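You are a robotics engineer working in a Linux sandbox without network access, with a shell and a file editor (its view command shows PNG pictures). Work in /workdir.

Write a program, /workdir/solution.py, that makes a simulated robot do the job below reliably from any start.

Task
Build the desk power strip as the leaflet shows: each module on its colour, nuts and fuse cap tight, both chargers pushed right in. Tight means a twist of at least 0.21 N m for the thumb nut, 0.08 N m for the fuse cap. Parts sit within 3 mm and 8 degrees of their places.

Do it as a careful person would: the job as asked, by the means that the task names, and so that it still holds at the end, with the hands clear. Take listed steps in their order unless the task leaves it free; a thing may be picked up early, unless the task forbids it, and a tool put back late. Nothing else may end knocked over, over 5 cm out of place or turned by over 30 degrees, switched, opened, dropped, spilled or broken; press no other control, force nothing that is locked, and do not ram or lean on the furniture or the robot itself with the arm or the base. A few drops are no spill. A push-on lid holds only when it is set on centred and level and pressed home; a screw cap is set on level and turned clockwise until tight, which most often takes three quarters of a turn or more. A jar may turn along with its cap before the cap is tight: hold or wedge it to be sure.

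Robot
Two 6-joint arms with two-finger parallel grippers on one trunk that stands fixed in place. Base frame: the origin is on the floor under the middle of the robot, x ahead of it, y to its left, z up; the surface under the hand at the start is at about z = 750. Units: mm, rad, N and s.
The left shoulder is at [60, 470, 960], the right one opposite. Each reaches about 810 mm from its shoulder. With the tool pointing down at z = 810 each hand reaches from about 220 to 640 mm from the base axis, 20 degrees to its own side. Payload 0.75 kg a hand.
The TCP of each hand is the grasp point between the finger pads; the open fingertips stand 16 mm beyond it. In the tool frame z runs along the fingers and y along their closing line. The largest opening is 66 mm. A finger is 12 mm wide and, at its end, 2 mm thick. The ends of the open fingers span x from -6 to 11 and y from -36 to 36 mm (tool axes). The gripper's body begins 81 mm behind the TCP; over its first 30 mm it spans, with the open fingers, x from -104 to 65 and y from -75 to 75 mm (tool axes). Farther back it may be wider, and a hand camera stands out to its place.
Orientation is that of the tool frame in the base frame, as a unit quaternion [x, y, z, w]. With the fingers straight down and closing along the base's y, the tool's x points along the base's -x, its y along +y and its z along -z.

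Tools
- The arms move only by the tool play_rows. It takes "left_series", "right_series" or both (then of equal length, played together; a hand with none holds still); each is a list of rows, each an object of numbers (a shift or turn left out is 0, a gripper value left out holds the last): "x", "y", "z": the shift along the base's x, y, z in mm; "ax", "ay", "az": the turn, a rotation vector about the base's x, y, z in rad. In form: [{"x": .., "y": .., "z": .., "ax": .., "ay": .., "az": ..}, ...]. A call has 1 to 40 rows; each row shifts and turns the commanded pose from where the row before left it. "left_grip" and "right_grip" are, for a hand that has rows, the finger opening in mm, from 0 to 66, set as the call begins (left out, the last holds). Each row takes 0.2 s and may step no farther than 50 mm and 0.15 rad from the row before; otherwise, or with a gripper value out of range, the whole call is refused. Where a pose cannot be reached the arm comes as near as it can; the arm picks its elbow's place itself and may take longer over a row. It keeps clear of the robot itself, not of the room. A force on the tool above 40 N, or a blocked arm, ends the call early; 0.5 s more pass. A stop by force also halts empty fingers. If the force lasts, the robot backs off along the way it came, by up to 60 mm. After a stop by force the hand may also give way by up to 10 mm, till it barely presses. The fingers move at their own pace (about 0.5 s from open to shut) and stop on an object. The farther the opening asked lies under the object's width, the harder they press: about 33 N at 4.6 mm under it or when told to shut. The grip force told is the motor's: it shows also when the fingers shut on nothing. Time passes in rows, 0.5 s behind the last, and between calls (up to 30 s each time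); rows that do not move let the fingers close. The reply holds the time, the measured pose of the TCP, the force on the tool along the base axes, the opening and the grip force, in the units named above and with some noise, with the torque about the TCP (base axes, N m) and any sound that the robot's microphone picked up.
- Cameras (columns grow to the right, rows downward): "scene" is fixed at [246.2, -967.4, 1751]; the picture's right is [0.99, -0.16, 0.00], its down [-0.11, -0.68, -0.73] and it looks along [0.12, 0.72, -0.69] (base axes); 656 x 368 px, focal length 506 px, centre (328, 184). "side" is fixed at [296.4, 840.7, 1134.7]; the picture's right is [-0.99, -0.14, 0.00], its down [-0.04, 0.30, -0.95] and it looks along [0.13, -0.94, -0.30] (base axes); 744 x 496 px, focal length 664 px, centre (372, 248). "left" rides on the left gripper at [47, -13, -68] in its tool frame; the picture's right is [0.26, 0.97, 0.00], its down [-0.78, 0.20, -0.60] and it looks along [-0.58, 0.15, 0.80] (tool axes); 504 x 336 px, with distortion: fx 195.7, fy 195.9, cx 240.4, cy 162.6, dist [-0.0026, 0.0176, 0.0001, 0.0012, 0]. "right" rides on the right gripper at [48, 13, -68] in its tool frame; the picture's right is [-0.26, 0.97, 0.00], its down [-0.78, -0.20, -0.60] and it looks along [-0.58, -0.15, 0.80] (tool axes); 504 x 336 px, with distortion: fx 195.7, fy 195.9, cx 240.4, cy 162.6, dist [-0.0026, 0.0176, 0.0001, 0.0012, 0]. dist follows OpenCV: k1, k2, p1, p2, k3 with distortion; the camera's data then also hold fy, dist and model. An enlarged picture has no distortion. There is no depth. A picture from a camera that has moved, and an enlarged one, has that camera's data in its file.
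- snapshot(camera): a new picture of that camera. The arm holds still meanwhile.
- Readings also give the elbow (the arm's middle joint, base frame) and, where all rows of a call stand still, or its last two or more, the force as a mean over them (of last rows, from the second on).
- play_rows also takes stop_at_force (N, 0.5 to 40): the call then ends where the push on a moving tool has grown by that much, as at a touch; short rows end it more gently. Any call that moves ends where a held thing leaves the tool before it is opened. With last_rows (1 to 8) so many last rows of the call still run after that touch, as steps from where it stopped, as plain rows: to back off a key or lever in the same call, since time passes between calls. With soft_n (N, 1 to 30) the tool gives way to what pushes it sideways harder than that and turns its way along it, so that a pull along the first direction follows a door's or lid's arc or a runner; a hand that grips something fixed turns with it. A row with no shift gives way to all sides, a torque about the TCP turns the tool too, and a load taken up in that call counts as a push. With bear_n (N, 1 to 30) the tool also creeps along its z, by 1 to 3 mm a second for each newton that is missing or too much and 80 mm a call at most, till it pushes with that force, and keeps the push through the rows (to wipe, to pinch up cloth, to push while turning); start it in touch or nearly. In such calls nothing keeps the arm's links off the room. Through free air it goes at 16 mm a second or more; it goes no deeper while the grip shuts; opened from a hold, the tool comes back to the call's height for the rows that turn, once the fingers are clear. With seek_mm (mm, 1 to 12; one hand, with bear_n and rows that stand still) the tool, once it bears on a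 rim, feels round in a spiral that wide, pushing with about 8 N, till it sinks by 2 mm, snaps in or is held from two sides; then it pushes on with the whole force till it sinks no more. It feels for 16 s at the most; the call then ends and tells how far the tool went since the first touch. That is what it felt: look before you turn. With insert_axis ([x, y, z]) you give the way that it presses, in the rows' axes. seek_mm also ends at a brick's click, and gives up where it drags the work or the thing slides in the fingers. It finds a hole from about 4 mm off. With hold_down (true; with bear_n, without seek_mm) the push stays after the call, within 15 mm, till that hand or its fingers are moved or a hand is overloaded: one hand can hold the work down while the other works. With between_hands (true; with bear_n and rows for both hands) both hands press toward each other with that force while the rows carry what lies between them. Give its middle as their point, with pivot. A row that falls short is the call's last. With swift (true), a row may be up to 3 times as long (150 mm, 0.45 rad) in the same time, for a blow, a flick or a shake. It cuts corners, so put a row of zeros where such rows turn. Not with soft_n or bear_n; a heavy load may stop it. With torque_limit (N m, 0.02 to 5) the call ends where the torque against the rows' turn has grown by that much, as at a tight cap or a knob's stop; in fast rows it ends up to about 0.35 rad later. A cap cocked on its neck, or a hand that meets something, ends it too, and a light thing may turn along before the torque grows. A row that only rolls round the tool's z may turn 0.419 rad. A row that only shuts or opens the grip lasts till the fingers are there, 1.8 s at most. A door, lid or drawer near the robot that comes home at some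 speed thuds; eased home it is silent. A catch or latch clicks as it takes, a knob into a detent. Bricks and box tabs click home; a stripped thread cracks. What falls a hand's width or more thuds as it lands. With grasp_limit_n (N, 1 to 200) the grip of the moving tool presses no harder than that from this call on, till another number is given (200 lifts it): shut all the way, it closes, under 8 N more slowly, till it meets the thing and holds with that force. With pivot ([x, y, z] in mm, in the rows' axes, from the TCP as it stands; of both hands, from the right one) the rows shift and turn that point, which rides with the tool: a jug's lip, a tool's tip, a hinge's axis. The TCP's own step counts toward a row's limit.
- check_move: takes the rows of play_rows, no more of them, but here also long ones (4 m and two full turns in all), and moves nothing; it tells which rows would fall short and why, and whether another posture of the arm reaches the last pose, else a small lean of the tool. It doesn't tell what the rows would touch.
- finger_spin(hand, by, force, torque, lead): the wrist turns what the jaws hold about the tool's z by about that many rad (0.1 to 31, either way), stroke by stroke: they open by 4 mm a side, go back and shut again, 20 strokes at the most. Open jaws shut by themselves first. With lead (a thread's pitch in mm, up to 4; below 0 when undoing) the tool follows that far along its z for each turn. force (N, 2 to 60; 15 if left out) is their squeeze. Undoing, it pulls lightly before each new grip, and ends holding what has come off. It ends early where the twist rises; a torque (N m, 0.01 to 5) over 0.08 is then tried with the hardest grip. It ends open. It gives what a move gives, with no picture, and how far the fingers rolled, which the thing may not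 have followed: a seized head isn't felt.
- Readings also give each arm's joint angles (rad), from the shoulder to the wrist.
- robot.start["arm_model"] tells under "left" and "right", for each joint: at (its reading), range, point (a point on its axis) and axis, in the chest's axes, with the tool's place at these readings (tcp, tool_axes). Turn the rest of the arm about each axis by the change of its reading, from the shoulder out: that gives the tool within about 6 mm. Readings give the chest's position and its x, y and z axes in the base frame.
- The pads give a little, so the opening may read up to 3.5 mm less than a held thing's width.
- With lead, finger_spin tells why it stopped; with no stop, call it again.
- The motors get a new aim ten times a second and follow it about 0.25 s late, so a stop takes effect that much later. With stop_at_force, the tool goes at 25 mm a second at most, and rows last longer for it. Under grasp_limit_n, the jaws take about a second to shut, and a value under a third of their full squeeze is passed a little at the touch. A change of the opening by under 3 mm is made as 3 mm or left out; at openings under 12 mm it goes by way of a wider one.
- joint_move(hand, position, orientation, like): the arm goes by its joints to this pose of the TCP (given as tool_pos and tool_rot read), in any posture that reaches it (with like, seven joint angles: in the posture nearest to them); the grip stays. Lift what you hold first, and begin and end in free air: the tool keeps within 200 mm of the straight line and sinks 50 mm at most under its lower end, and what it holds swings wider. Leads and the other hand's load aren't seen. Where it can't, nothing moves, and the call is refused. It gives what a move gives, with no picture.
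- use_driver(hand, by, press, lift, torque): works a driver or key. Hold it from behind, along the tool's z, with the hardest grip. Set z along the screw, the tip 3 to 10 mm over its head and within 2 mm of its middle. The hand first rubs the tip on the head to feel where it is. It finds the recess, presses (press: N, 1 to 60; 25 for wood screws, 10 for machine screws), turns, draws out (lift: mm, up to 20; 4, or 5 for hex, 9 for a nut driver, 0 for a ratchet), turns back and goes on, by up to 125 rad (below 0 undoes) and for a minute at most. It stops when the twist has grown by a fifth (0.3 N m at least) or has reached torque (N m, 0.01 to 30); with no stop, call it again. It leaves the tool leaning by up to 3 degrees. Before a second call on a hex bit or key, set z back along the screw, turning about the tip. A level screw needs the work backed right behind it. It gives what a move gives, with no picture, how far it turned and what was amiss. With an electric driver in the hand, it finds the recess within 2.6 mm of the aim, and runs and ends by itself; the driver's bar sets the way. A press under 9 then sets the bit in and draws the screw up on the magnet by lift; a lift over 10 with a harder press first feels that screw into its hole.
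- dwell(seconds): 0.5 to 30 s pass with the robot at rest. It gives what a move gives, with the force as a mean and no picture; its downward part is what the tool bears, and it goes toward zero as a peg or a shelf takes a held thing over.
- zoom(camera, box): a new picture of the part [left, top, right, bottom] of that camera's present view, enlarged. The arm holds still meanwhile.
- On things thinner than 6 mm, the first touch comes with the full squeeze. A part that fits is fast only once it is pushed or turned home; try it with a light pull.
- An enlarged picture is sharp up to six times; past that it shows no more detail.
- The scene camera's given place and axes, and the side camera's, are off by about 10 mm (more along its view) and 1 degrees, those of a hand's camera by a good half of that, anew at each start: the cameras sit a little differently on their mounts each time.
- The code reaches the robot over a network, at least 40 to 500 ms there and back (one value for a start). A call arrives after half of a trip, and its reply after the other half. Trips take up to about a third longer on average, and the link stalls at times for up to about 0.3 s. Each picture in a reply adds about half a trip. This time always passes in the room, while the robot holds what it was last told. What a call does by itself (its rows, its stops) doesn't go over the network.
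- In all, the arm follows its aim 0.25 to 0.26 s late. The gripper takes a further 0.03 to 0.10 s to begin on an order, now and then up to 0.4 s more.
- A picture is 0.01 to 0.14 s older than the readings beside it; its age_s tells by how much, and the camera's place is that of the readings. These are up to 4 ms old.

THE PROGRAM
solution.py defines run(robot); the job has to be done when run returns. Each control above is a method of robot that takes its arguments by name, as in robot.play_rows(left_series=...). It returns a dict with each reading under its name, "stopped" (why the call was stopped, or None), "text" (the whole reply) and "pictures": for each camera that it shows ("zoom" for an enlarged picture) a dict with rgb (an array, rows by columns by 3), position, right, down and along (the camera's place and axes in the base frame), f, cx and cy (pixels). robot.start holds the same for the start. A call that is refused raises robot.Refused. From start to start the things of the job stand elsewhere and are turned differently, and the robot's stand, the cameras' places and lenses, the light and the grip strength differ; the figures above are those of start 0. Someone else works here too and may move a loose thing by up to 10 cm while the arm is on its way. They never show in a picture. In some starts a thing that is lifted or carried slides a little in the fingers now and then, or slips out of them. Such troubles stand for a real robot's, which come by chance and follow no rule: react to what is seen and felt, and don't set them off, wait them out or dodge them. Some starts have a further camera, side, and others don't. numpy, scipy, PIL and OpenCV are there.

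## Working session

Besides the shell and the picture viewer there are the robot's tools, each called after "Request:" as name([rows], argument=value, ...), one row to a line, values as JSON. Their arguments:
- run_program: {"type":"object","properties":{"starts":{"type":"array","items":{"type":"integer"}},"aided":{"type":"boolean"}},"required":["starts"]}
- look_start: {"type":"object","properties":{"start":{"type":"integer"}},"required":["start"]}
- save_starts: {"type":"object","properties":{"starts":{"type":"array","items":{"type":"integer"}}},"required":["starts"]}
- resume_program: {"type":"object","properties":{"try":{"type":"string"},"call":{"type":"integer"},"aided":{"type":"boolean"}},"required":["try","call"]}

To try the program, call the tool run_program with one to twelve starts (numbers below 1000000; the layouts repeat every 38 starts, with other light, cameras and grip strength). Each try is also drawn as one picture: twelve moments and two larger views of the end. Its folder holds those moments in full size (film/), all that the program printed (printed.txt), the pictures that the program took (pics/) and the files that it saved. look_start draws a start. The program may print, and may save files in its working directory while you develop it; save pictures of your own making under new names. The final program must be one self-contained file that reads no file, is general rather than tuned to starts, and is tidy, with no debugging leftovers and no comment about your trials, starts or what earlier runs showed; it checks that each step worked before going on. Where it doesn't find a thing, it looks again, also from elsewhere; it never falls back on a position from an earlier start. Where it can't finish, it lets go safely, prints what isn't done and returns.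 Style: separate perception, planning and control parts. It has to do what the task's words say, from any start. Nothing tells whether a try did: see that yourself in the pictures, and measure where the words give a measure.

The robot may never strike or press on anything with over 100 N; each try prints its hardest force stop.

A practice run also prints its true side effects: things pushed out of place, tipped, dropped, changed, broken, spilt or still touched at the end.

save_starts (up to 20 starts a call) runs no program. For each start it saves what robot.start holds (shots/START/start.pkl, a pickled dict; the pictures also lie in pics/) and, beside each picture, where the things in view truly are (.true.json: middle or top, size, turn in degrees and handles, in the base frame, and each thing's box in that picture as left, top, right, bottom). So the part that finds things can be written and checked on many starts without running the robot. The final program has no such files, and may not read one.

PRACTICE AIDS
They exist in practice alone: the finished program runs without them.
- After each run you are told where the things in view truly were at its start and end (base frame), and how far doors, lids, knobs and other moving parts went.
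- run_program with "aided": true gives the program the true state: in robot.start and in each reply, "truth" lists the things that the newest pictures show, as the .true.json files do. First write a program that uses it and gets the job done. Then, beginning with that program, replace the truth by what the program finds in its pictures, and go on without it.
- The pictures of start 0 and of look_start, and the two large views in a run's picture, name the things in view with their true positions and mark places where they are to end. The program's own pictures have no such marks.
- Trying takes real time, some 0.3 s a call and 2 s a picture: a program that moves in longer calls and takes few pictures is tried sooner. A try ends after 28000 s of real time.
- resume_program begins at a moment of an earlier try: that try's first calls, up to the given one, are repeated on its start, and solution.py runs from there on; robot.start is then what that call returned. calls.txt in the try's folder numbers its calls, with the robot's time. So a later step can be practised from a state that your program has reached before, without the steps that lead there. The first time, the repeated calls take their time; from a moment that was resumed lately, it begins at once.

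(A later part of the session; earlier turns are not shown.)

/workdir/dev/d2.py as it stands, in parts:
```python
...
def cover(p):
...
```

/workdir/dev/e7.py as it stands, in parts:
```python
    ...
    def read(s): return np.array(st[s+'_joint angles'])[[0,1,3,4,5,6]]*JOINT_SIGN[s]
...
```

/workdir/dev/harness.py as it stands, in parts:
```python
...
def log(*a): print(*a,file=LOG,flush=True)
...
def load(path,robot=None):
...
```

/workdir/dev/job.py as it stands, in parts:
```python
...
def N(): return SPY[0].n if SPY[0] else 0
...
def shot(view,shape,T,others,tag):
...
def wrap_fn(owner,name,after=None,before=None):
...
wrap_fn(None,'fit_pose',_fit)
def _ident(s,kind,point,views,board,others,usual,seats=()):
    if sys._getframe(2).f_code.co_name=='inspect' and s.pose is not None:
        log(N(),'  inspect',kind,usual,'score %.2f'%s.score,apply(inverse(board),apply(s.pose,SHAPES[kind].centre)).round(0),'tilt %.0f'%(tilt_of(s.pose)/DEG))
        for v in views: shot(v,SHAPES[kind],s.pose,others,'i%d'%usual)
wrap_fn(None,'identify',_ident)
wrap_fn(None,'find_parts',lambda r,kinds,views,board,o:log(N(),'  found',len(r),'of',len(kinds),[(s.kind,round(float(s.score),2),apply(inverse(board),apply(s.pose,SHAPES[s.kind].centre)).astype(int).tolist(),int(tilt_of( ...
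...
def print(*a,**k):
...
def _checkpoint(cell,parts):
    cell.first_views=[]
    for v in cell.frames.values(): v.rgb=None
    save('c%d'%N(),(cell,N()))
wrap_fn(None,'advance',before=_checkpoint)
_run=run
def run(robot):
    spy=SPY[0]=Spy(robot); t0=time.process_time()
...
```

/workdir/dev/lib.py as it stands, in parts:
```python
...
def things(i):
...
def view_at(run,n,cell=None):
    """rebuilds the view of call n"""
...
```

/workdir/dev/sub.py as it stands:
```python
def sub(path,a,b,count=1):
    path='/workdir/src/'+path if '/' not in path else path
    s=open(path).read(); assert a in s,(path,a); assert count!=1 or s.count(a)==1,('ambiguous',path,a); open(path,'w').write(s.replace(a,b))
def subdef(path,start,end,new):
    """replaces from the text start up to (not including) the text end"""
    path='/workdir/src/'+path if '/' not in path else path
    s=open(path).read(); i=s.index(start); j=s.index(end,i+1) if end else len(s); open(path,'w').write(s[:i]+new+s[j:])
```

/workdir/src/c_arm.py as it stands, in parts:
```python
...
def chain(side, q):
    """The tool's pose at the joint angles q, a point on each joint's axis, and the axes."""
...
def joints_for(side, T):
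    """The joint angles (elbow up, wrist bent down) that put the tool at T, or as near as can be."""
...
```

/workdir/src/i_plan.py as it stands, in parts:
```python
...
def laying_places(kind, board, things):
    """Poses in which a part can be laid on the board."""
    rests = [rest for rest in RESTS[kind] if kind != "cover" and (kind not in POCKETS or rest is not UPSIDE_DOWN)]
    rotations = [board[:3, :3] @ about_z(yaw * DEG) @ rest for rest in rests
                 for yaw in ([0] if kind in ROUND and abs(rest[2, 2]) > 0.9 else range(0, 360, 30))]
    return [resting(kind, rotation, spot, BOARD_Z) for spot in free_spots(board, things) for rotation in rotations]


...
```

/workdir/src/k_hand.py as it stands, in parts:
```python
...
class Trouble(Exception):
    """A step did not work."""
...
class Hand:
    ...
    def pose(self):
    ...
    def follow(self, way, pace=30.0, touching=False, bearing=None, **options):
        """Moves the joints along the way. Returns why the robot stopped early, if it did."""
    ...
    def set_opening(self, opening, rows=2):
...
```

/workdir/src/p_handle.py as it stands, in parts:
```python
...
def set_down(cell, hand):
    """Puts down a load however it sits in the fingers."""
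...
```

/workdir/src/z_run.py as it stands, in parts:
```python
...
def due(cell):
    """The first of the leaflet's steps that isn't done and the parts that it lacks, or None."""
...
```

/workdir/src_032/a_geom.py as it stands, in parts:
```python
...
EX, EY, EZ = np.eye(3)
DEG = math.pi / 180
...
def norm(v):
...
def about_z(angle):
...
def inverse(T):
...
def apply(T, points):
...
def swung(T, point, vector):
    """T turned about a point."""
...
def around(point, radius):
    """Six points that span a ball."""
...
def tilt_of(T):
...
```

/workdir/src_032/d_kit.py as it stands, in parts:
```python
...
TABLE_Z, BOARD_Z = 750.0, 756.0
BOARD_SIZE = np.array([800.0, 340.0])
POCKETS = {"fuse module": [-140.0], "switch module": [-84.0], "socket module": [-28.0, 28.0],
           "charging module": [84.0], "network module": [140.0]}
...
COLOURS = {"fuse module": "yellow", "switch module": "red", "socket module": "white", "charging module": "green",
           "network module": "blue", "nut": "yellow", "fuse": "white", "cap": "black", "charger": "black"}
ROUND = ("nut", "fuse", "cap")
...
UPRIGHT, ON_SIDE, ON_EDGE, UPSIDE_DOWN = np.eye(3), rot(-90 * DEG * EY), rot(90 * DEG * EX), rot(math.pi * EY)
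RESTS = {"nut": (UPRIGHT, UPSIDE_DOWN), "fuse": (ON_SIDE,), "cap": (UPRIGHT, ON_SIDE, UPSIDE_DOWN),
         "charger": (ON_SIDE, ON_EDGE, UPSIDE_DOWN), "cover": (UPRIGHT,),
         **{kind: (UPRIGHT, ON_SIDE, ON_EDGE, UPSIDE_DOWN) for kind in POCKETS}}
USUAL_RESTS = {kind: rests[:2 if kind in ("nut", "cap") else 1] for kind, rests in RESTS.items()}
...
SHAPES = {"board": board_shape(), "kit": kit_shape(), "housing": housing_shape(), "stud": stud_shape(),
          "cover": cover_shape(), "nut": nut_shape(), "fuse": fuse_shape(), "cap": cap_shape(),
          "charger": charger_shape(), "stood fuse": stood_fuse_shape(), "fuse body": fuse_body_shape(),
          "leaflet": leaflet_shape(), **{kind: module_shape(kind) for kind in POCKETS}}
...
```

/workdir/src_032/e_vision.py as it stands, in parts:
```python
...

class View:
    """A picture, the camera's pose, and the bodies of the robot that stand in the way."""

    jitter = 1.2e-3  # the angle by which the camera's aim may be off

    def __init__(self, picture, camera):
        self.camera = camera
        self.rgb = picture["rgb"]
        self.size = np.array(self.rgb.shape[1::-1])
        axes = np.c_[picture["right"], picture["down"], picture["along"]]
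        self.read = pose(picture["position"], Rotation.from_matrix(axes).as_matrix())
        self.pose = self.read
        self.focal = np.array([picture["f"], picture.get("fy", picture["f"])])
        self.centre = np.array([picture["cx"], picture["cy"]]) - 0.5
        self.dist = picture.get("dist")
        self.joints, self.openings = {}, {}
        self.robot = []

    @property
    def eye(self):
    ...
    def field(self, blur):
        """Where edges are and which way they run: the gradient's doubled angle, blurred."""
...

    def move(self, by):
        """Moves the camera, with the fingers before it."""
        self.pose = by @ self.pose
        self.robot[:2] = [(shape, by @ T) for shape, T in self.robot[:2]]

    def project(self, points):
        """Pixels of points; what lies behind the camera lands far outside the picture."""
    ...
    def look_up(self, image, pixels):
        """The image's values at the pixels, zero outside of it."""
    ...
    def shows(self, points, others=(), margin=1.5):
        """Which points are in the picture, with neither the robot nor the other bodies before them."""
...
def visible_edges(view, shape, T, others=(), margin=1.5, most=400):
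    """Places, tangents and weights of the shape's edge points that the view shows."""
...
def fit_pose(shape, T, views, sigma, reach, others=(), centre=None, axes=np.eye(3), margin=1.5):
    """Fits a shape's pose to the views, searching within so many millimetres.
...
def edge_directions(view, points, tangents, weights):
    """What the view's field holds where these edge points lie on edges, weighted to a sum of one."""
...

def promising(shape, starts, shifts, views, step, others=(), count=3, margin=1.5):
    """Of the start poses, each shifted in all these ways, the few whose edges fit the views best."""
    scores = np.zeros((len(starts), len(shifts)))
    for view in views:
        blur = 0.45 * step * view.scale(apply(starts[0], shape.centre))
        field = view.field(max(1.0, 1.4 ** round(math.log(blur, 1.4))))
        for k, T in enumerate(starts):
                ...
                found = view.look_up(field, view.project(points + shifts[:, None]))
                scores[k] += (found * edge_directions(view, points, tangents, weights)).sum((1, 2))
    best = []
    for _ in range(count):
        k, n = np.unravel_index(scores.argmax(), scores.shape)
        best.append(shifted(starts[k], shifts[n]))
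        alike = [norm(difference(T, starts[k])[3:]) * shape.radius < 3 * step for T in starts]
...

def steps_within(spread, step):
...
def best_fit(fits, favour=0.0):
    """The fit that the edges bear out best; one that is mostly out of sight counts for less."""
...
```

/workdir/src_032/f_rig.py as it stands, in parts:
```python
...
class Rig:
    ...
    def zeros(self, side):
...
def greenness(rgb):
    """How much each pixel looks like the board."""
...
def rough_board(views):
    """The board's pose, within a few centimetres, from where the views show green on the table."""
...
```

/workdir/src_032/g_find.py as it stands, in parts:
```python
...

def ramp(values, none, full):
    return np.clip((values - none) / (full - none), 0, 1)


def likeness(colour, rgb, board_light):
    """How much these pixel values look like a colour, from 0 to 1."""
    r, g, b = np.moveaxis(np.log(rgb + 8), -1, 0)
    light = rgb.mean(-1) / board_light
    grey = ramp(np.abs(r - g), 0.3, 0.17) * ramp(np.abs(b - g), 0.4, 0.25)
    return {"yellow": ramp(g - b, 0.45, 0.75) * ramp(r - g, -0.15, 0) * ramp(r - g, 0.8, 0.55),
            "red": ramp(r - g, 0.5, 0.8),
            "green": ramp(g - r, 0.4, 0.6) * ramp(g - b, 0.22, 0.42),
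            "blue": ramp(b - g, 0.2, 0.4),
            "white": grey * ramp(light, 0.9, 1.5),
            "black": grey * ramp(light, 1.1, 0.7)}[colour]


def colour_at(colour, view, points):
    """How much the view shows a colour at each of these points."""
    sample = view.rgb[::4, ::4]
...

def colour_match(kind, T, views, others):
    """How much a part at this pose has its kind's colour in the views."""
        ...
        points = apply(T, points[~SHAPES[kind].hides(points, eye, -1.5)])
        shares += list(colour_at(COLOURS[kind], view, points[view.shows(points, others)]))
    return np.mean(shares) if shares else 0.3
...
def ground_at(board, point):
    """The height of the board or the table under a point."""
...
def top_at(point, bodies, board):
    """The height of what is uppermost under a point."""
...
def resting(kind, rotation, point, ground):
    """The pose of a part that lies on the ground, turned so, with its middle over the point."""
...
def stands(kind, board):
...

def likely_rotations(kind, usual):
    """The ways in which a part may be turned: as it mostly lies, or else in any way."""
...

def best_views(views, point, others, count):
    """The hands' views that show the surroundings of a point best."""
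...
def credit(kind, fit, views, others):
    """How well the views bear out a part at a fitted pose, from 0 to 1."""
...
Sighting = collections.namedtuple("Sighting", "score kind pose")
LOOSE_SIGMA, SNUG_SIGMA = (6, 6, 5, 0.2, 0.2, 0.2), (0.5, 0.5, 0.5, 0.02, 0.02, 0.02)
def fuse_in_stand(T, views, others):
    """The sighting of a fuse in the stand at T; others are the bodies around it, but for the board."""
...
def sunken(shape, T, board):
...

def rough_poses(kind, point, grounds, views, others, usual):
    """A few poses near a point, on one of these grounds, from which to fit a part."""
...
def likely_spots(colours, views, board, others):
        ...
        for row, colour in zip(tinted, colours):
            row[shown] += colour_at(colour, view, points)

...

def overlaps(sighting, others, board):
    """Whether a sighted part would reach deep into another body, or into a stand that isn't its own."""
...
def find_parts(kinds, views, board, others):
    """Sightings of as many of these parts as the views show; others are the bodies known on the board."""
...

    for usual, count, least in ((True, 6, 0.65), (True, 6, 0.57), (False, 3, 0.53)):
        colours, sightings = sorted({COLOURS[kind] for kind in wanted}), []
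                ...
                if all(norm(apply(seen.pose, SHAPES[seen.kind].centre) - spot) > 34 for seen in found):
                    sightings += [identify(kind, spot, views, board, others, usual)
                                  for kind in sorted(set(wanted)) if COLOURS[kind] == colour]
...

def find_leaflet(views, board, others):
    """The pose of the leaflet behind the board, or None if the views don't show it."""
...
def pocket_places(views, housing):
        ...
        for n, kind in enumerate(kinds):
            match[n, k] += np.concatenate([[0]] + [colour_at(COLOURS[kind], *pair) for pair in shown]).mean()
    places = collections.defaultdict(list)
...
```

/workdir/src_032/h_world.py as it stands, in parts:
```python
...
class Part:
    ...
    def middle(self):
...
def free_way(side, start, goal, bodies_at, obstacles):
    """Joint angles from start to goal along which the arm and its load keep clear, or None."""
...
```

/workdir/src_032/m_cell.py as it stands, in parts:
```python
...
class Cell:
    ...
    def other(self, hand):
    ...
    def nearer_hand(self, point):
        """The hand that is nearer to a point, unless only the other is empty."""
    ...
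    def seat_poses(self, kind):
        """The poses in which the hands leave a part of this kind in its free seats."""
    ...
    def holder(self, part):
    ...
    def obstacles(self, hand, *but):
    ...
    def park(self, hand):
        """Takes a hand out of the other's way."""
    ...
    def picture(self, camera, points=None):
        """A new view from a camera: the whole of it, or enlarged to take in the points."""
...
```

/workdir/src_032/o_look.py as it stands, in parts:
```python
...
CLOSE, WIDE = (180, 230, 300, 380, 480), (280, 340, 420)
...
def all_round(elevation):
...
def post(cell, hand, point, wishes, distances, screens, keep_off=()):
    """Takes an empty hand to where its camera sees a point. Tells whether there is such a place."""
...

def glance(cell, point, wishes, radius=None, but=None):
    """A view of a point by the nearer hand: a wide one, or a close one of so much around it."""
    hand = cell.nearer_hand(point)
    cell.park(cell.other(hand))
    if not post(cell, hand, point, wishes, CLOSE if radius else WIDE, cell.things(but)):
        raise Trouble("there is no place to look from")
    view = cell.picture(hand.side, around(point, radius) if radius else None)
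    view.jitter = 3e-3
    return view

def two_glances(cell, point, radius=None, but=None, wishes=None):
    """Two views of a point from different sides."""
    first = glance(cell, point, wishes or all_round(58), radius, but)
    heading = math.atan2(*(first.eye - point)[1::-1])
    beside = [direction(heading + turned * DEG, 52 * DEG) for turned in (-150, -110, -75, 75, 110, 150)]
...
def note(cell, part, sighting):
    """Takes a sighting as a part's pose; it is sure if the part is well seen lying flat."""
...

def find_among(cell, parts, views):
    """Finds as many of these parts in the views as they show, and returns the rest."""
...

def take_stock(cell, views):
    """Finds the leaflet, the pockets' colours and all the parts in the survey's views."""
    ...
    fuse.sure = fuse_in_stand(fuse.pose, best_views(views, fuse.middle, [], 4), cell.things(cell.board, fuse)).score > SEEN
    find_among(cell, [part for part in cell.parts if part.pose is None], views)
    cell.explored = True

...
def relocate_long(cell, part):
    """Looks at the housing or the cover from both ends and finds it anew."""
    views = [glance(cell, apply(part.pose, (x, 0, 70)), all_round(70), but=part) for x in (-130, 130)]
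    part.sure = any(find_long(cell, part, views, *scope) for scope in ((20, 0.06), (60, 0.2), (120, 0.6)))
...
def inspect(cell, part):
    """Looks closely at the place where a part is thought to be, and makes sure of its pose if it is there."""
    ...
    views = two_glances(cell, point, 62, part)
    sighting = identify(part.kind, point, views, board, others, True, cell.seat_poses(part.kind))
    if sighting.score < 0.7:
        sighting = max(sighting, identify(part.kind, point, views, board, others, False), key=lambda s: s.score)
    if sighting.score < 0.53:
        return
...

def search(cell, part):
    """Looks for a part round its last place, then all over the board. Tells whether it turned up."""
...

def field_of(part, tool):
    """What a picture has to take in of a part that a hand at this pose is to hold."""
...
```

View /tmp/m.jpg

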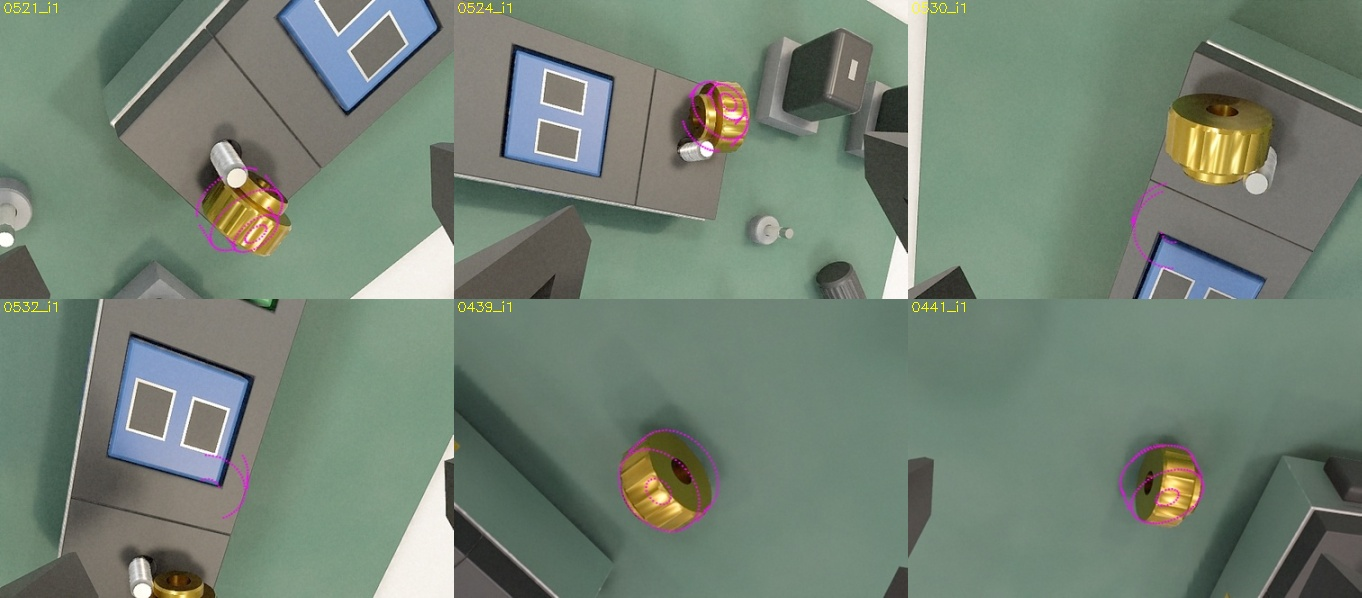

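```bash
cd /workdir && cat > /tmp/e4.py <<'E'
exec(open('/workdir/dev/sub.py').read())
sub('d_kit.py','''RESTS = {"nut": (UPRIGHT, UPSIDE_DOWN), "fuse": (ON_SIDE,), "cap": (UPRIGHT, ON_SIDE, UPSIDE_DOWN),''',
'''RESTS = {"nut": (UPRIGHT, UPSIDE_DOWN, ON_SIDE), "fuse": (ON_SIDE,), "cap": (UPRIGHT, ON_SIDE, UPSIDE_DOWN),''')
sub('i_plan.py','''    rests = [rest for rest in RESTS[kind] if kind != "cover" and (kind not in POCKETS or rest is not UPSIDE_DOWN)]
''','''    rests = RESTS[kind][:{"cover": 0, "nut": 2}.get(kind, 3)]
''')
sub('e_vision.py','''def promising(shape, starts, shifts, views, step, others=(), count=3, margin=1.5):
    """Of the start poses, each shifted in all these ways, the few whose edges fit the views best."""
''','''def promising(shape, starts, shifts, views, step, others=(), count=3, margin=1.5, colour=None):
    """Of the start poses, each shifted in all these ways, the few whose edges and colour fit the views best."""
''')
sub('e_vision.py','''                scores[k] += (found * edge_directions(view, points, tangents, weights)).sum((1, 2))
''','''                scores[k] += (found * edge_directions(view, points, tangents, weights)).sum((1, 2))
            if len(points) > 8 and colour:
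                inside = 0.8 * points[::4] + 0.2 * apply(T, shape.centre)
                scores[k] += 0.25 * view.look_up(view.tint(colour), view.project(inside + shifts[:, None])).mean(1)
''')
src=open('/workdir/src/g_find.py').read()
a=src.index('def ramp('); b=src.index('def colour_match(')
open('/workdir/src/g_find.py','w').write(src[:a]+src[b:])
sub('e_vision.py','''class View:
''','''def ramp(values, none, full):
    return np.clip((values - none) / (full - none), 0, 1)


def likeness(colour, rgb, board_light):
    """How much these pixel values look like a colour, from 0 to 1."""
    r, g, b = np.moveaxis(np.log(rgb + 8), -1, 0)
    light = rgb.mean(-1) / board_light
    grey = ramp(np.abs(r - g), 0.3, 0.17) * ramp(np.abs(b - g), 0.4, 0.25)
    return {"yellow": ramp(g - b, 0.45, 0.75) * ramp(r - g, -0.15, 0) * ramp(r - g, 0.8, 0.55),
            "red": ramp(r - g, 0.5, 0.8),
            "green": ramp(g - r, 0.4, 0.6) * ramp(g - b, 0.22, 0.42),
            "blue": ramp(b - g, 0.2, 0.4),
            "white": grey * ramp(light, 0.9, 1.5),
            "black": grey * ramp(light, 1.1, 0.7)}[colour]


class View:
''')
sub('e_vision.py','''    def move(self, by):''','''    @functools.lru_cache(maxsize=160)
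    def tint(self, colour):
        """How much each pixel looks like a colour."""
        sample = self.rgb[::4, ::4]
        board = sample[greenness(sample) > 0.7]
        light = np.median(board.mean(1)) if len(board) > 200 else 65.0
        return likeness(colour, self.smooth, light).astype(np.float16)

    def colour_at(self, colour, points):
        return self.look_up(self.tint(colour), self.project(points)).astype(float)

    def move(self, by):''')
sub('e_vision.py','view.look_up(view.tint(colour), view.project(inside + shifts[:, None])).mean(1)','view.colour_at(colour, inside + shifts[:, None]).mean(1)')
sub('g_find.py','colour_at(COLOURS[kind], view, points[view.shows(points, others)])','view.colour_at(COLOURS[kind], points[view.shows(points, others)])')
sub('g_find.py','row[shown] += colour_at(colour, view, points)','row[shown] += view.colour_at(colour, points)')
sub('g_find.py','[colour_at(COLOURS[kind], *pair) for pair in shown]','[view.colour_at(COLOURS[kind], at) for view, at in shown]')
subdef('g_find.py','def likely_rotations(','def best_views(','''# How a part may lie: as it mostly does, flat on any of its sides, or leaning on something.
AS_USUAL, FLAT, ANYHOW = range(3)


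def likely_rotations(kind, lying):
    if lying == ANYHOW:
        return list(Rotation.random(110 if kind in ROUND else 220, random_state=1).as_matrix())
    rotations = []
    for rest in USUAL_RESTS[kind] if lying == AS_USUAL else RESTS[kind]:
        upright = abs(rest[2, 2]) > 0.9
        yaws = [0] if upright and kind in ROUND else range(0, 180 if upright else 360, 15)
        rotations += [about_z(yaw * DEG) @ rest for yaw in yaws]
    return rotations


''')
subdef('g_find.py','def rough_poses(','def overlaps(','''def rough_poses(kind, point, grounds, views, others, lying):
    """A few poses near a point, on one of these grounds, from which to fit a part."""
    shape = SHAPES[kind]

    def best(starts, shifts, step, count):
        return promising(shape, starts, np.array(list(shifts)), views[:3], step, others, count, colour=COLOURS[kind])

    starts = [resting(kind, rotation, point, ground)
              for ground in grounds for rotation in likely_rotations(kind, lying)]
    across = steps_within(16, 4)
    if lying != ANYHOW:
        return best(starts, itertools.product(across, across, [0]), 4.0, 3 if lying == AS_USUAL else 6)
    starts = best(starts, itertools.product(across, across, (0, 6)), 4.0, 14)
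    tips = np.random.default_rng(0).normal(0, 0.2, (12, 3))
    starts += [swung(T, apply(T, shape.centre), tip) for T in starts for tip in tips]
    return best(starts, itertools.product((-3, 0, 3), repeat=3), 3.0, 8)


def identify(kind, point, views, board, others, lying, seats=()):
    """The best pose for a part of this kind near a point, where it may also be in a stand or in one of the seats."""
    shape, around_it = SHAPES[kind], others + [(SHAPES["board"], board)]
    views = best_views(views, point, around_it, 6)
    if not views:
        return Sighting(0.0, kind, None)
    starts = [T for T in stands(kind, board) + list(seats) if norm(T[:2, 3] - point[:2]) < 30]
    if kind == "fuse" and starts and starts[0][2, 3] < BOARD_Z + 1:
        stood = fuse_in_stand(starts.pop(0), views, others)
        if stood.score > 0.5:
            return stood._replace(score=max(stood.score, 0.7))
    beneath = [point] if lying == AS_USUAL else np.vstack([point, around(point, 14.0)])
    grounds = {ground_at(board, point)} | {top_at(spot, others, board) for spot in beneath}
    starts += rough_poses(kind, point, sorted(grounds), views, around_it, lying)
    fits = [fit_pose(shape, T, views, LOOSE_SIGMA, 6, around_it) for T in starts]
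    fits = [fit for fit in fits if not sunken(shape, fit.pose, board)] or fits
    fits = [fit._replace(support=credit(kind, fit, views, around_it) + 0.01 * fit.support) for fit in fits]
    fit = fit_pose(shape, best_fit(fits).pose, views, LOOSE_SIGMA, 3, around_it)
    return Sighting(credit(kind, fit, views, around_it), kind, fit.pose)


def identify_anyhow(kind, point, views, board, others, seats=()):
    """The best pose for a part near a point, however it lies."""
    best = Sighting(0.0, kind, None)
    for lying in (AS_USUAL, FLAT, ANYHOW):
        if best.score < 0.72:
            best = max(best, identify(kind, point, views, board, others, lying, seats), key=lambda seen: seen.score)
    return best


def search_grid(board, others, aloft):
    """Points at the height of a part's middle, and which of them are open: those beside the bodies,
    or else those on top of the housing and the cover."""
    xs, ys = np.arange(-620, 621, 5.0), np.arange(-190, 301, 5.0)
    grid = apply(board, np.stack(np.meshgrid(xs, ys, [18.0], indexing="ij"), -1).reshape(-1, 3))
    is_open = np.full(len(grid), not aloft)
    for shape, T in others:
        within = np.abs(apply(inverse(T), grid - 10 * EZ) - shape.centre) < shape.half + 3
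        if not aloft:
            is_open &= ~within.all(1)
        elif shape.radius > 200 and shape is not SHAPES["leaflet"]:
            over = within[:, :2].all(1)
            grid[over, 2] = np.maximum(grid[over, 2], BOARD_Z + (60 if shape is SHAPES["housing"] else 26))
            is_open |= over
    return grid, is_open, (len(xs), len(ys))


def likely_spots(colours, views, board, others, aloft=False):
    """For each colour, the places where the views show it together with edges, the likeliest first."""
    grid, is_open, size = search_grid(board, others, aloft)
    seen, busy, tinted = np.zeros(len(grid)), np.zeros(len(grid)), np.zeros((len(colours), len(grid)))
    for view in views:
        beyond = grid + (grid - view.eye) * (8 if aloft else 16) / (view.eye[2] - grid[:, 2:])
        shown = is_open.copy()
        shown[is_open] = view.shows(beyond[is_open], others, 4.0)
        points = grid[shown]
        seen[shown] += 1
        busy[shown] += view.look_up(cv2.blur(np.linalg.norm(view.field(1.0), axis=2), (5, 5)), view.project(points))
        for row, colour in zip(tinted, colours):
            row[shown] += view.colour_at(colour, points)

    def spread(values, width):
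        return cv2.GaussianBlur((values / (seen + 0.5)).reshape(size), (0, 0), width)

    def without_ridges(image):
        ridges = [cv2.morphologyEx(image, cv2.MORPH_OPEN, np.ones(bar, np.uint8)) for bar in ((17, 1), (1, 17))]
        return (image - np.maximum(*ridges)).ravel()

    beside_board = np.maximum(np.abs(apply(inverse(board), grid)[:, :2]) - BOARD_SIZE / 2, 0)
    spots = {}
    for row, colour in zip(tinted, colours):
        standing_out = np.maximum(spread(row, 1.5) - (0.5 if colour == "white" else 1.0) * spread(row, 7.0), 0)
        worth = without_ridges(standing_out * spread(busy, 2.0) ** (2 if colour == "white" else 1))
        worth *= (is_open | (not aloft)) / (1 + (beside_board ** 2).sum(1) / 60 ** 2)
        spots[colour] = []
        while len(spots[colour]) < 7 and worth.max() > 0.004:
            spots[colour].append(grid[worth.argmax()])
            worth[np.linalg.norm(grid - spots[colour][-1], axis=1) < 30] = 0
    return spots


''')
sub('g_find.py','''    for usual, count, least in ((True, 6, 0.65), (True, 6, 0.57), (False, 3, 0.53)):''','''    for lying, count, least in ((AS_USUAL, 6, 0.65), (AS_USUAL, 6, 0.57), (FLAT, 3, 0.57), (ANYHOW, 3, 0.53)):''')
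sub('g_find.py','identify(kind, spot, views, board, others, usual)','identify(kind, spot, views, board, others, lying)')
sub('g_find.py','''def find_leaflet(''','''def find_lost(kind, views, board, others, seats):
    """Sightings of what may be a lost part, on the board or on the strip, the best first."""
    colour, sightings = COLOURS[kind], []
    rows = [likely_spots([colour], views, board, others, aloft)[colour][:5] for aloft in (False, True)]
    for spot in itertools.chain(*itertools.zip_longest(*rows)):
        if spot is not None and all(seen.score < 0.72 for seen in sightings):
            sighting = identify_anyhow(kind, spot, views, board, others, seats)
            if sighting.score > 0.42 and not overlaps(sighting, others, board):
                sightings.append(sighting)
    return sorted(sightings, key=lambda sighting: -sighting.score)


def find_leaflet(''')

sub('o_look.py','''def glance(cell, point, wishes, radius=None, but=None):
    """A view of a point by the nearer hand: a wide one, or a close one of so much around it."""
    hand = cell.nearer_hand(point)
    cell.park(cell.other(hand))
    if not post(cell, hand, point, wishes, CLOSE if radius else WIDE, cell.things(but)):
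        raise Trouble("there is no place to look from")
    view = cell.picture(hand.side, around(point, radius) if radius else None)
''','''def glance(cell, point, wishes, radius, but):
    """A view of so much around a point, taken by the nearer hand."""
    hand = cell.nearer_hand(point)
    cell.park(cell.other(hand))
    if not post(cell, hand, point, wishes, CLOSE if radius < 120 else WIDE, cell.things(but)):
        raise Trouble("there is no place to look from")
    view = cell.picture(hand.side, around(point, radius))
''')
sub('o_look.py','''def two_glances(cell, point, radius=None, but=None, wishes=None):
    """Two views of a point from different sides."""
    first = glance(cell, point, wishes or all_round(58), radius, but)
''','''def two_glances(cell, point, radius, but):
    """Two views of a point from different sides."""
    first = glance(cell, point, all_round(58), radius, but)
''')
sub('o_look.py','all_round(70), but=part) for x in (-130, 130)]','all_round(70), 300, part) for x in (-130, 130)]')
subdef('o_look.py','def find_among(','def take_stock(','')
sub('o_look.py','''    find_among(cell, [part for part in cell.parts if part.pose is None], views)
''','''    loose = [part for part in cell.parts if part.pose is None]
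    for sighting in find_parts([part.kind for part in loose], views, cell.board.pose, cell.things(cell.board)):
        note(cell, next(part for part in loose if part.kind == sighting.kind and part.pose is None), sighting)
''')
sub('o_look.py','''    sighting = identify(part.kind, point, views, board, others, True, cell.seat_poses(part.kind))
    if sighting.score < 0.7:
        sighting = max(sighting, identify(part.kind, point, views, board, others, False), key=lambda s: s.score)
''','''    sighting = identify_anyhow(part.kind, point, views, board, others, cell.seat_poses(part.kind))
''')
subdef('o_look.py','def search(cell, part):','def field_of(','''def search(cell, part, points, radius):
    """Looks for a part round these points, and takes a closer look at whatever may be it."""
    last_pose, cell.explored = part.pose, False
    try:
        views = [view for point in points for view in two_glances(cell, point, radius, part)]
    finally:
        cell.explored = True
    others, seats = cell.things(cell.board, part), cell.seat_poses(part.kind)
    for sighting in find_lost(part.kind, views, cell.board.pose, others, seats)[:3]:
        note(cell, part, sighting)
        if not part.sure:
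            inspect(cell, part)
        if part.sure:
            return
    part.pose = last_pose


def locate(cell, part):
    """Makes sure of a loose part's pose: at its last place, round about, or anywhere on the board."""
    if part.kind == "cover":
        return relocate_long(cell, part)
    if part.pose is not None:
        inspect(cell, part)
    if part.pose is not None and not part.sure:
        search(cell, part, [np.r_[part.middle[:2], BOARD_Z + 40]], 135)
    for x, y in itertools.product((110, -110, 330, -330), (-60, 120)):
        if not part.sure:
            search(cell, part, [apply(cell.board.pose, (x, y, 40))], 170)
    if not part.sure:
        raise Trouble(f"the {part.kind} is not to be found")


''')
s=open('/workdir/dev/job.py').read()
s=s.replace("def _ident(s,kind,point,views,board,others,usual,seats=()):\n    if sys._getframe(2).f_code.co_name=='inspect' and s.pose is not None:\n        log(N(),'  inspect',kind,usual,","def _ident(s,kind,point,views,board,others,seats=()):\n    usual=sys._getframe(2).f_code.co_name=='inspect'\n    if s.pose is not None:\n        log(N(),'  inspect' if usual else '  cand',kind,")
s=s.replace("        for v in views: shot(v,SHAPES[kind],s.pose,others,'i%d'%usual)\nwrap_fn(None,'identify',_ident)","        for v in views*usual: shot(v,SHAPES[kind],s.pose,others,'i')\nwrap_fn(None,'identify_anyhow',_ident)")
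open('/workdir/dev/job.py','w').write(s)
E
python3 /tmp/e4.py; python3 - <<'E'
import re
p='/workdir/src/o_look.py'; s=open(p).read()
s=s.replace('''def search(cell, part, points, radius):
    """Looks for a part round these points,''','''def search(cell, part, point, radius):
    """Looks for a part round a point,''').replace("[view for point in points for view in two_glances(cell, point, radius, part)]","two_glances(cell, point, radius, part)").replace("[np.r_[part.middle[:2], BOARD_Z + 40]], 135","np.r_[part.middle[:2], BOARD_Z + 40], 135").replace("[apply(cell.board.pose, (x, y, 40))], 170","apply(cell.board.pose, (x, y, 40)), 170")
open(p,'w').write(s)
E
python3 dev/build.py; python3 dev/lint.py | grep -v "unused local"; grep -n "def greenness" -B1 -A6 src/*.py | head -12
export OMP_NUM_THREADS=1; cat > dev/t38.py <<'E'
exec(open('/workdir/dev/lib.py').read())
def case(run,ns,wide):
    run='runs/032_start'+run; cell=None; V=[]
    for n in ns: cell,v=view_at(run,n,cell); v.jitter=3e-3; V.append(v)
    part=[p for p in cell.parts if p.kind=='nut' and p.seat is None and not p.sure][0]; B=cell.board.pose; others=cell.things(cell.board,part)
    def say(s): return s.pose is not None and ('%.2f'%s.score,apply(inverse(B),apply(s.pose,part.shape.centre)).round(0).tolist(),int(tilt_of(s.pose)/DEG))
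    t=time.time()
    if wide: print(run,ns,[say(s) for s in find_lost('nut',V,B,others,cell.seat_poses('nut'))],'%.1f s'%(time.time()-t))
    else:
        point=np.r_[part.middle[:2], min(part.middle[2], top_at(part.middle, others, B) + 16)]
        print(run,ns,[say(identify('nut',point,V,B,others,l)) for l in range(3)],'%.1f s'%(time.time()-t))
case('49',(521,524),0); case('49',(526,528),1); case('49',(540,542),1)
case('50',(413,415),1); case('50',(429,431),0); case('51',(435,437),1); case('51',(445,447),0); case('51',(463,465),1)
E
python3 dev/t38.py
```

```text
long lines 6 of 2904
src/f_rig.py-114-
src/f_rig.py:115:def greenness(rgb):
src/f_rig.py-116-    """How much each pixel looks like the board."""
src/f_rig.py-117-    r, g, b = np.moveaxis(np.log(cv2.blur(rgb, (3, 3)).astype(np.float32) + 8), -1, 0)
src/f_rig.py-118-    return np.clip((np.minimum(g - r, 3 * (g - b)) - 0.12) / 0.15, 0, 1)
src/f_rig.py-119-
src/f_rig.py-120-
src/f_rig.py-121-def rough_board(views):
runs/032_start49 (521, 524) [('0.45', [202.0, 58.0, 53.0], 153), ('0.56', [203.0, 55.0, 58.0], 85), ('0.54', [205.0, 59.0, 50.0], 56)] 3.9 s
runs/032_start49 (526, 528) [('0.78', [173.0, 72.0, 17.0], 76)] 0.7 s
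runs/032_start49 (540, 542) [('0.70', [201.0, 55.0, 55.0], 78), ('0.55', [215.0, 80.0, 27.0], 81)] 10.4 s
runs/032_start50 (413, 415) [('0.73', [32.0, -19.0, 12.0], 88)] 0.7 s
runs/032_start50 (429, 431) [('0.27', [30.0, -25.0, 7.0], 168), ('0.82', [36.0, -23.0, 15.0], 89), ('0.82', [36.0, -23.0, 15.0], 89)] 2.4 s
runs/032_start51 (435, 437) [('0.67', [-199.0, -33.0, 11.0], 95)] 14.3 s
runs/032_start51 (445, 447) [('0.42', [-201.0, -39.0, 11.0], 11), ('0.84', [-200.0, -34.0, 15.0], 90), ('0.85', [-200.0, -34.0, 15.0], 90)] 2.6 s
runs/032_start51 (463, 465) [('0.73', [-200.0, -34.0, 13.0], 90)] 0.7 s
```

```bash
cd /workdir && cat dev/build.py; cat > /tmp/e5.py <<'E'
exec(open('/workdir/dev/sub.py').read())
subdef('e_vision.py','    @functools.lru_cache(maxsize=160)','    def move(self, by):','''    def colour_at(self, colour, points):
        """How much the picture shows a colour at each of these points."""
        if colour not in self.tints:
            sample = self.rgb[::4, ::4]
            board = sample[greenness(sample) > 0.7]
            light = np.median(board.mean(1)) if len(board) > 200 else 65.0
            self.tints[colour] = likeness(colour, self.smooth, light)
        return self.look_up(self.tints[colour], self.project(points))

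''')
sub('e_vision.py','''        self.robot = []
''','''        self.robot, self.tints = [], {}
''')
src=open('/workdir/src/f_rig.py').read(); a=src.index('def greenness('); b=src.index('def rough_board(')
open('/workdir/src/f_rig.py','w').write(src[:a]+src[b:])
sub('e_vision.py','def likeness(',src[a:b]+'def likeness(')
sub('g_find.py','''    return Sighting(credit(kind, fit, views, around_it), kind, fit.pose)
''','''    witnesses = sum(len(visible_edges(view, shape, fit.pose, around_it)[0]) > 25 for view in views)
    return Sighting(credit(kind, fit, views, around_it) * (1.0 if witnesses > 1 else 0.8), kind, fit.pose)
''')
s=open('/workdir/dev/job.py').read()
s=s.replace("    for v in cell.frames.values(): v.rgb=None\n","    for v in cell.frames.values(): v.rgb=None; v.tints={}\n")
s=s.replace("_run=run\n",'''# fault injection, for development only
if DROPS:
    CH=[None]; _travel=Cell.travel
    def travel(cell,hand,goal,**k):
        part=hand.load
        if CH[0] is None: CH[0]=np.random.default_rng(int(abs(cell.board.pose[0,3])*1000))
        if part and part.sure and not hasattr(part,'dropped') and sys._getframe(1).f_code.co_name=='run':
            part.dropped=True
            if CH[0].random()<DROPS/100*(0.6 if part.kind in POCKETS else 0.5 if part.kind=='cover' else 1.3):
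                way=free_way(hand.side,hand.joints,joints_for(hand.side,goal),hand.bodies,cell.obstacles(hand))
                if way:
                    hand.follow(way[:max(1,int(len(way)*min(1,CH[0].uniform(0.25,1.1))))],30.0)
                    log(N(),'DROP',part.kind,apply(inverse(cell.board.pose),apply(hand.pose@hand.grip,part.shape.centre)).round(0))
                    hand.set_opening(hand.width+7,3)
        return _travel(cell,hand,goal,**k)
    Cell.travel=travel
    _build,_is_done=build,is_done
    def is_done(part): return _is_done(part) or hasattr(part,'skipped')
    def build(cell):
        while due(cell):
            try: _build(cell)
            except Trouble as t:
                print('SKIP',t)
                for p in due(cell)[1]:
                    if cell.holder(p): set_down(cell,cell.holder(p))
                    p.skipped=True
def _truth(cell,kind):
    for t in (SPY[0].last or []):
        if isinstance(t,dict) and 'centre' in t and 'tilt' in t and kind.split()[0] in t.get('name','') and not(kind=='fuse' and t['name']!='fuse'):
            log(N(),'    true',t['name'],apply(inverse(cell.board.pose),np.array(t['centre'],float)).round(0),'tilt',t['tilt'])
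wrap_fn(None,'inspect',lambda r,cell,part:_truth(cell,part.kind))
_run=run
''')
open('/workdir/dev/job.py','w').write(s)
E
python3 /tmp/e5.py; python3 -c "
import json;print(json.load(open(sorted(__import__('glob').glob('/workdir/shots/0/pics/*.true.json'))[0]))['things'][:30])" | cut -c1-1800; python3 - <<'E'
import pickle,glob
for r in sorted(glob.glob('/workdir/runs/*/log.pkl')):
    f=open(r,'rb')
    try:
        while True:
            e=pickle.load(f)
            if e.get('truth'): print(r,type(e['truth']),str(e['truth'])[:500]); raise SystemExit
    except EOFError: pass
    except Exception as x: pass
E
```

```text
# build.py                -> the real solution
# build.py job [resume=runs/x/c12.pkl] [upto=n] [troubles=n]  -> with logging and checkpoints
import glob,sys
src=''.join(open(f).read() for f in sorted(glob.glob('/workdir/src/[a-z]_*.py')))
opt=dict(a.split('=') for a in sys.argv[1:] if '=' in a); names=[a for a in sys.argv[1:] if '=' not in a]
if names:
    src+=open('/workdir/dev/harness.py').read()
    src+='\nRESUME=%r; UPTO=%s; TROUBLES=%s\n'%('resume' in opt and '/workdir/'+opt['resume'],opt.get('upto',9),opt.get('troubles','MOST_TROUBLES'))
    src+=''.join(open('/workdir/dev/%s.py'%n).read() for n in names)
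open('/workdir/solution.py','w').write(src)
compile(src,'solution.py','exec')
[{'name': 'strip housing', 'centre': [494.0, -28.0, 788.0], 'size': [437.0, 58.0, 64.0], 'yaw': -91.0, 'tilt': 0, 'foot_top_z': [756.0, 820.0], 'box': [-38, 66, 213, 158]}, {'name': 'fuse module', 'centre': [417.0, 320.0, 780.0], 'size': [42.0, 45.0, 48.0], 'yaw': -107.0, 'tilt': 0, 'foot_top_z': [756.0, 804.0], 'box': [273, 97, 310, 133]}, {'name': 'switch module', 'centre': [331.0, -112.0, 774.0], 'size': [42.0, 45.0, 37.0], 'yaw': 119.0, 'tilt': 0, 'foot_top_z': [756.0, 793.0], 'box': [-50, -29, 16, -1]}, {'name': 'socket module', 'centre': [604.0, 346.0, 773.0], 'size': [42.0, 45.0, 34.0], 'yaw': -97.0, 'tilt': 0, 'foot_top_z': [756.0, 790.0], 'box': [260, 182, 285, 208]}, {'name': 'socket module', 'centre': [321.0, 108.0, 773.0], 'size': [42.0, 45.0, 34.0], 'yaw': 169.0, 'tilt': 0, 'foot_top_z': [756.0, 790.0], 'box': [145, -13, 191, 41]}, {'name': 'charging module', 'centre': [539.0, 236.0, 773.0], 'size': [42.0, 45.0, 34.0], 'yaw': -177.0, 'tilt': 0, 'foot_top_z': [756.0, 790.0], 'box': [219, 150, 243, 177]}, {'name': 'network module', 'centre': [526.0, 338.0, 773.0], 'size': [42.0, 45.0, 34.0], 'yaw': -114.0, 'tilt': 0, 'foot_top_z': [756.0, 790.0], 'box': [265, 152, 296, 183]}, {'name': 'cover frame', 'centre': [589.0, -33.0, 762.0], 'size': [430.0, 58.0, 12.0], 'yaw': -91.0, 'tilt': 0, 'foot_top_z': [756.0, 768.0], 'box': [148, 155, 205, 187]}, {'name': 'fuse', 'centre': [465.0, -301.0, 772.0], 'size': [6.0, 6.0, 32.0], 'yaw': -91.0, 'tilt': 0, 'foot_top_z': [756.0, 788.0]}, {'name': 'thumb nut', 'centre': [366.0, 208.0, 764.0], 'size': [28.0, 28.0, 17.0], 'yaw': 77.0, 'tilt': 0, 'foot_top_z': [756.0, 773.0], 'box': [225, 59, 244, 80]}, {'name': 'phone charger', 'centre': [550.0, -302.0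, 785.0], 'size': [26.0, 36.0, 54.0], 'yaw': -91.0, 'tilt': 0, 'foot_top_z'
```

```bash
cd /workdir && sed -i "s/src+='\\\\nRESUME=%r; UPTO=%s; TROUBLES=%s\\\\n'%(/src+='\\\\nDROPS=%s; RESUME=%r; UPTO=%s; TROUBLES=%s\\\\n'%(opt.get('drops',0),/" dev/build.py && grep -n DROPS dev/build.py && python3 - <<'E'
p='/workdir/dev/job.py'; s=open(p).read()
s=s.replace("""    for t in (SPY[0].last or []):
        if isinstance(t,dict) and 'centre' in t and 'tilt' in t and kind.split()[0] in t.get('name','') and not(kind=='fuse' and t['name']!='fuse'):""","""    tr=SPY[0].last or []
    for t in (tr.get('things',[]) if isinstance(tr,dict) else tr):
        if isinstance(t,dict) and 'centre' in t and 'tilt' in t and t.get('name','').endswith(kind):""")
open(p,'w').write(s)
E
export OMP_NUM_THREADS=1; python3 dev/t38.py; python3 dev/build.py job drops=50 troubles=6; python3 dev/lint.py | grep -v "unused local" | head; ls dev/t*.py | tail -3; grep -l "take_stock" dev/t*.py
```

```text
8:    src+='\nDROPS=%s; RESUME=%r; UPTO=%s; TROUBLES=%s\n'%(opt.get('drops',0),'resume' in opt and '/workdir/'+opt['resume'],opt.get('upto',9),opt.get('troubles','MOST_TROUBLES'))
runs/032_start49 (521, 524) [('0.45', [202.0, 58.0, 53.0], 153), ('0.56', [203.0, 55.0, 58.0], 85), ('0.54', [205.0, 59.0, 50.0], 56)] 4.0 s
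runs/032_start49 (526, 528) [('0.78', [173.0, 72.0, 17.0], 76)] 0.7 s
runs/032_start49 (540, 542) [('0.70', [201.0, 55.0, 55.0], 78), ('0.66', [-100.0, 26.0, 70.0], 97), ('0.55', [215.0, 80.0, 27.0], 81)] 17.0 s
runs/032_start50 (413, 415) [('0.73', [32.0, -19.0, 12.0], 88)] 0.7 s
runs/032_start50 (429, 431) [('0.27', [30.0, -25.0, 7.0], 168), ('0.82', [36.0, -23.0, 15.0], 89), ('0.82', [36.0, -23.0, 15.0], 89)] 2.6 s
runs/032_start51 (435, 437) [('0.67', [-199.0, -33.0, 11.0], 95)] 15.0 s
runs/032_start51 (445, 447) [('0.42', [-201.0, -39.0, 11.0], 11), ('0.84', [-200.0, -34.0, 15.0], 90), ('0.85', [-200.0, -34.0, 15.0], 90)] 2.5 s
runs/032_start51 (463, 465) [('0.73', [-200.0, -34.0, 13.0], 90)] 0.7 s
long lines 6 of 2903
dev/t8.py
dev/t9.py
dev/tr.py
dev/t22.py
dev/t28.py
```

```bash
cd /workdir && python3 - <<'E'
exec(open('/workdir/dev/sub.py').read())
sub('o_look.py','''        note(cell, part, sighting)
        if not part.sure:
            inspect(cell, part)
        if part.sure:
''','''        part.pose = sighting.pose
        inspect(cell, part)
        if part.sure:
''')
E
cat dev/t28.py; cat dev/t22.py | head -40
```

```text
exec(open('/workdir/dev/lib.py').read())
KINDS={'cover frame':'cover','thumb nut':'nut','phone charger':'charger','fuse cap':'cap'}
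_i=identify
def identify(kind,point,views,board,others,usual,seats=()):
    r=_i(kind,point,views,board,others,usual,seats)
    if kind in K: print(' ',kind,usual,apply(inverse(board),point).round(0)[:2],'%.2f'%r.score,r.pose is not None and apply(inverse(board),apply(r.pose,SHAPES[kind].centre)).round(0))
    return r
for a in sys.argv[1:]:
    i,K=a.split(':'); i=int(i); K=[k for k in SHAPES if k in KIT and any(k.startswith(w) for w in K.split(','))]
    cell,views,_=load(glob.glob(f'/workdir/runs/0[12][68]_start{i}/survey.pkl')[0])
    for v in views: cell.rig.place(v)
    cell.housing.seat=cell.board.seat=None; cell.leaflet=Part('leaflet')
    print(i,[(t['name'][:9],apply(inverse(cell.board.pose),t['centre']).round(0).tolist(),t['tilt']) for t in things(i) if KINDS.get(t['name'],t['name']) in K])
    take_stock(cell,views)
exec(open('/workdir/dev/lib.py').read())
KINDS={'cover frame':'cover','thumb nut':'nut','phone charger':'charger','fuse cap':'cap'}
_f=fuse_in_stand
def fuse_in_stand(*a):
    r=_f(*a); print('stood %.2f'%r.score,end=' '); return r
for i in map(int,sys.argv[1:]):
    cell,views,_=load(glob.glob(f'/workdir/runs/0[12][68]_start{i}/survey.pkl')[0])
    for v in views: cell.rig.place(v)
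    cell.housing.seat=cell.board.seat=None; cell.leaflet=Part('leaflet')
    t=time.time(); take_stock(cell,views); t=time.time()-t
    th=things(i); h=[t for t in th if t['name']=='strip housing'][0]; D=cell.housing.pose@inverse(flat_pose(*h['centre'][:2],756,yaw_of(cell.housing.pose))@pose((3.5,0,0)))
    out=[]
    for p in cell.parts:
        if p.pose is None: out.append(p.kind+' MISSING'); continue
        c=[norm(apply(D,t['centre'])-p.middle) for t in th if KINDS.get(t['name'],t['name'])==p.kind]
        e=min(c) if c else -1
        if e>5 or not p.sure and p.kind!='cap': out.append('%s e%.0f %s'%(p.kind,e,p.sure))
    print(i,'%.0fs'%t,cell.pockets==POCKETS,out,flush=True)
```

```bash
cd /workdir && export OMP_NUM_THREADS=1; sed -i 's/for v in views: cell.rig.place(v)/for v in views: cell.rig.place(v); v.tints={}/' dev/t22.py; L=$(ls runs/0[12][68]_start*/survey.pkl | sed 's/.*start//; s/\/.*//' | sort -n | uniq); echo $L; (python3 dev/t22.py $(echo $L | tr ' ' '\n' | awk 'NR%2') > /tmp/a.txt 2>&1 &  python3 dev/t22.py $(echo $L | tr ' ' '\n' | awk 'NR%2==0') > /tmp/b.txt 2>&1; wait); cat /tmp/a.txt /tmp/b.txt | cut -c1-150
```

```text
1 2 3 5 12 16 17 19 20 27 29 31 36 37
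stood 0.52 1 21s True []
stood 0.58 3 26s True ['network module e3 False', 'nut e4 False']
stood 0.65 12 16s True ['network module e3 False', 'charger e2 False']
stood 0.67 17 38s True ['charger e1 False']
stood 0.62 20 20s True ['switch module e4 False', 'network module e5 False', 'cap e7 False', 'charger e5 False']
stood 0.32 29 19s True ['socket module e2 False', 'network module e1 False', 'fuse e1 False']
stood 0.29 36 10s True ['fuse e1 False']
stood 0.49 2 20s True ['charger e1 False']
stood 0.52 5 13s True ['charging module e1 False']
stood 0.68 16 33s True ['charger e2 False']
stood 0.68 19 30s True ['charger e2 False', 'charger MISSING']
stood 0.69 27 14s True ['charger e3 False']
stood 0.81 31 22s True ['charger e12 False']
stood 0.64 37 14s True ['charger e4 False']
```

```bash
cd /workdir && export OMP_NUM_THREADS=1; sed "s#exec(open('/workdir/dev/lib.py').read())#exec(open('/workdir/dev/lib.py').read().replace('/workdir/src/','/workdir/src_032/'))#" dev/t22.py > /tmp/t22old.py; (python3 /tmp/t22old.py 19 31 20 > /tmp/a.txt 2>&1 & sed -i 's/for v in views: cell.rig.place(v)/for v in views: cell.rig.place(v); v.tints={}/' dev/t28.py; python3 dev/t28.py 19:charger > /tmp/b.txt 2>&1; wait); cat /tmp/a.txt /tmp/b.txt | cut -c1-150
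```

```text
stood 0.68 19 25s True ['charger e2 False', 'charger MISSING']
stood 0.81 31 23s True ['charger e1 False']
stood 0.62 20 33s True ['switch module e4 False', 'network module e5 False', 'cap e7 False', 'charger e5 False', 'charger e6 False']
19 [('phone cha', [269.0, 94.0, 29.0], 0), ('phone cha', [307.0, 105.0, 24.0], 30)]
  charger 0 [430. -20.] 0.52 [450. -37.   2.]
  charger 0 [270.  80.] 0.75 [269.  95.  31.]
  charger 0 [310. 120.] 0.43 [310. 110.  21.]
  charger 0 [-245.  -45.] 0.00 [-258.  -61.   18.]
  charger 0 [-365.  -35.] 0.05 [-368.  -35.   11.]
  charger 0 [455. -40.] 0.64 [457. -25.   4.]
  charger 0 [310. 110.] 0.47 [303. 119.  11.]
  charger 0 [320.  80.] 0.34 [341.  98.  12.]
  charger 0 [-225.   35.] 0.49 [-204.   38.   11.]
  charger 0 [420. -10.] 0.34 [437. -22.   6.]
  charger 0 [ 110. -190.] 0.23 [ 101. -204.   12.]
  charger 1 [310. 110.] 0.53 [301.  95.   7.]
  charger 1 [320.  80.] 0.40 [330.  96.  17.]
  charger 2 [310. 110.] 0.56 [293. 109.  39.]
  charger 2 [320.  80.] 0.23 [343. 103.   8.]
```

```bash
cd /workdir && python3 dev/build.py job drops=50 troubles=6
```

```text
(no output)
```

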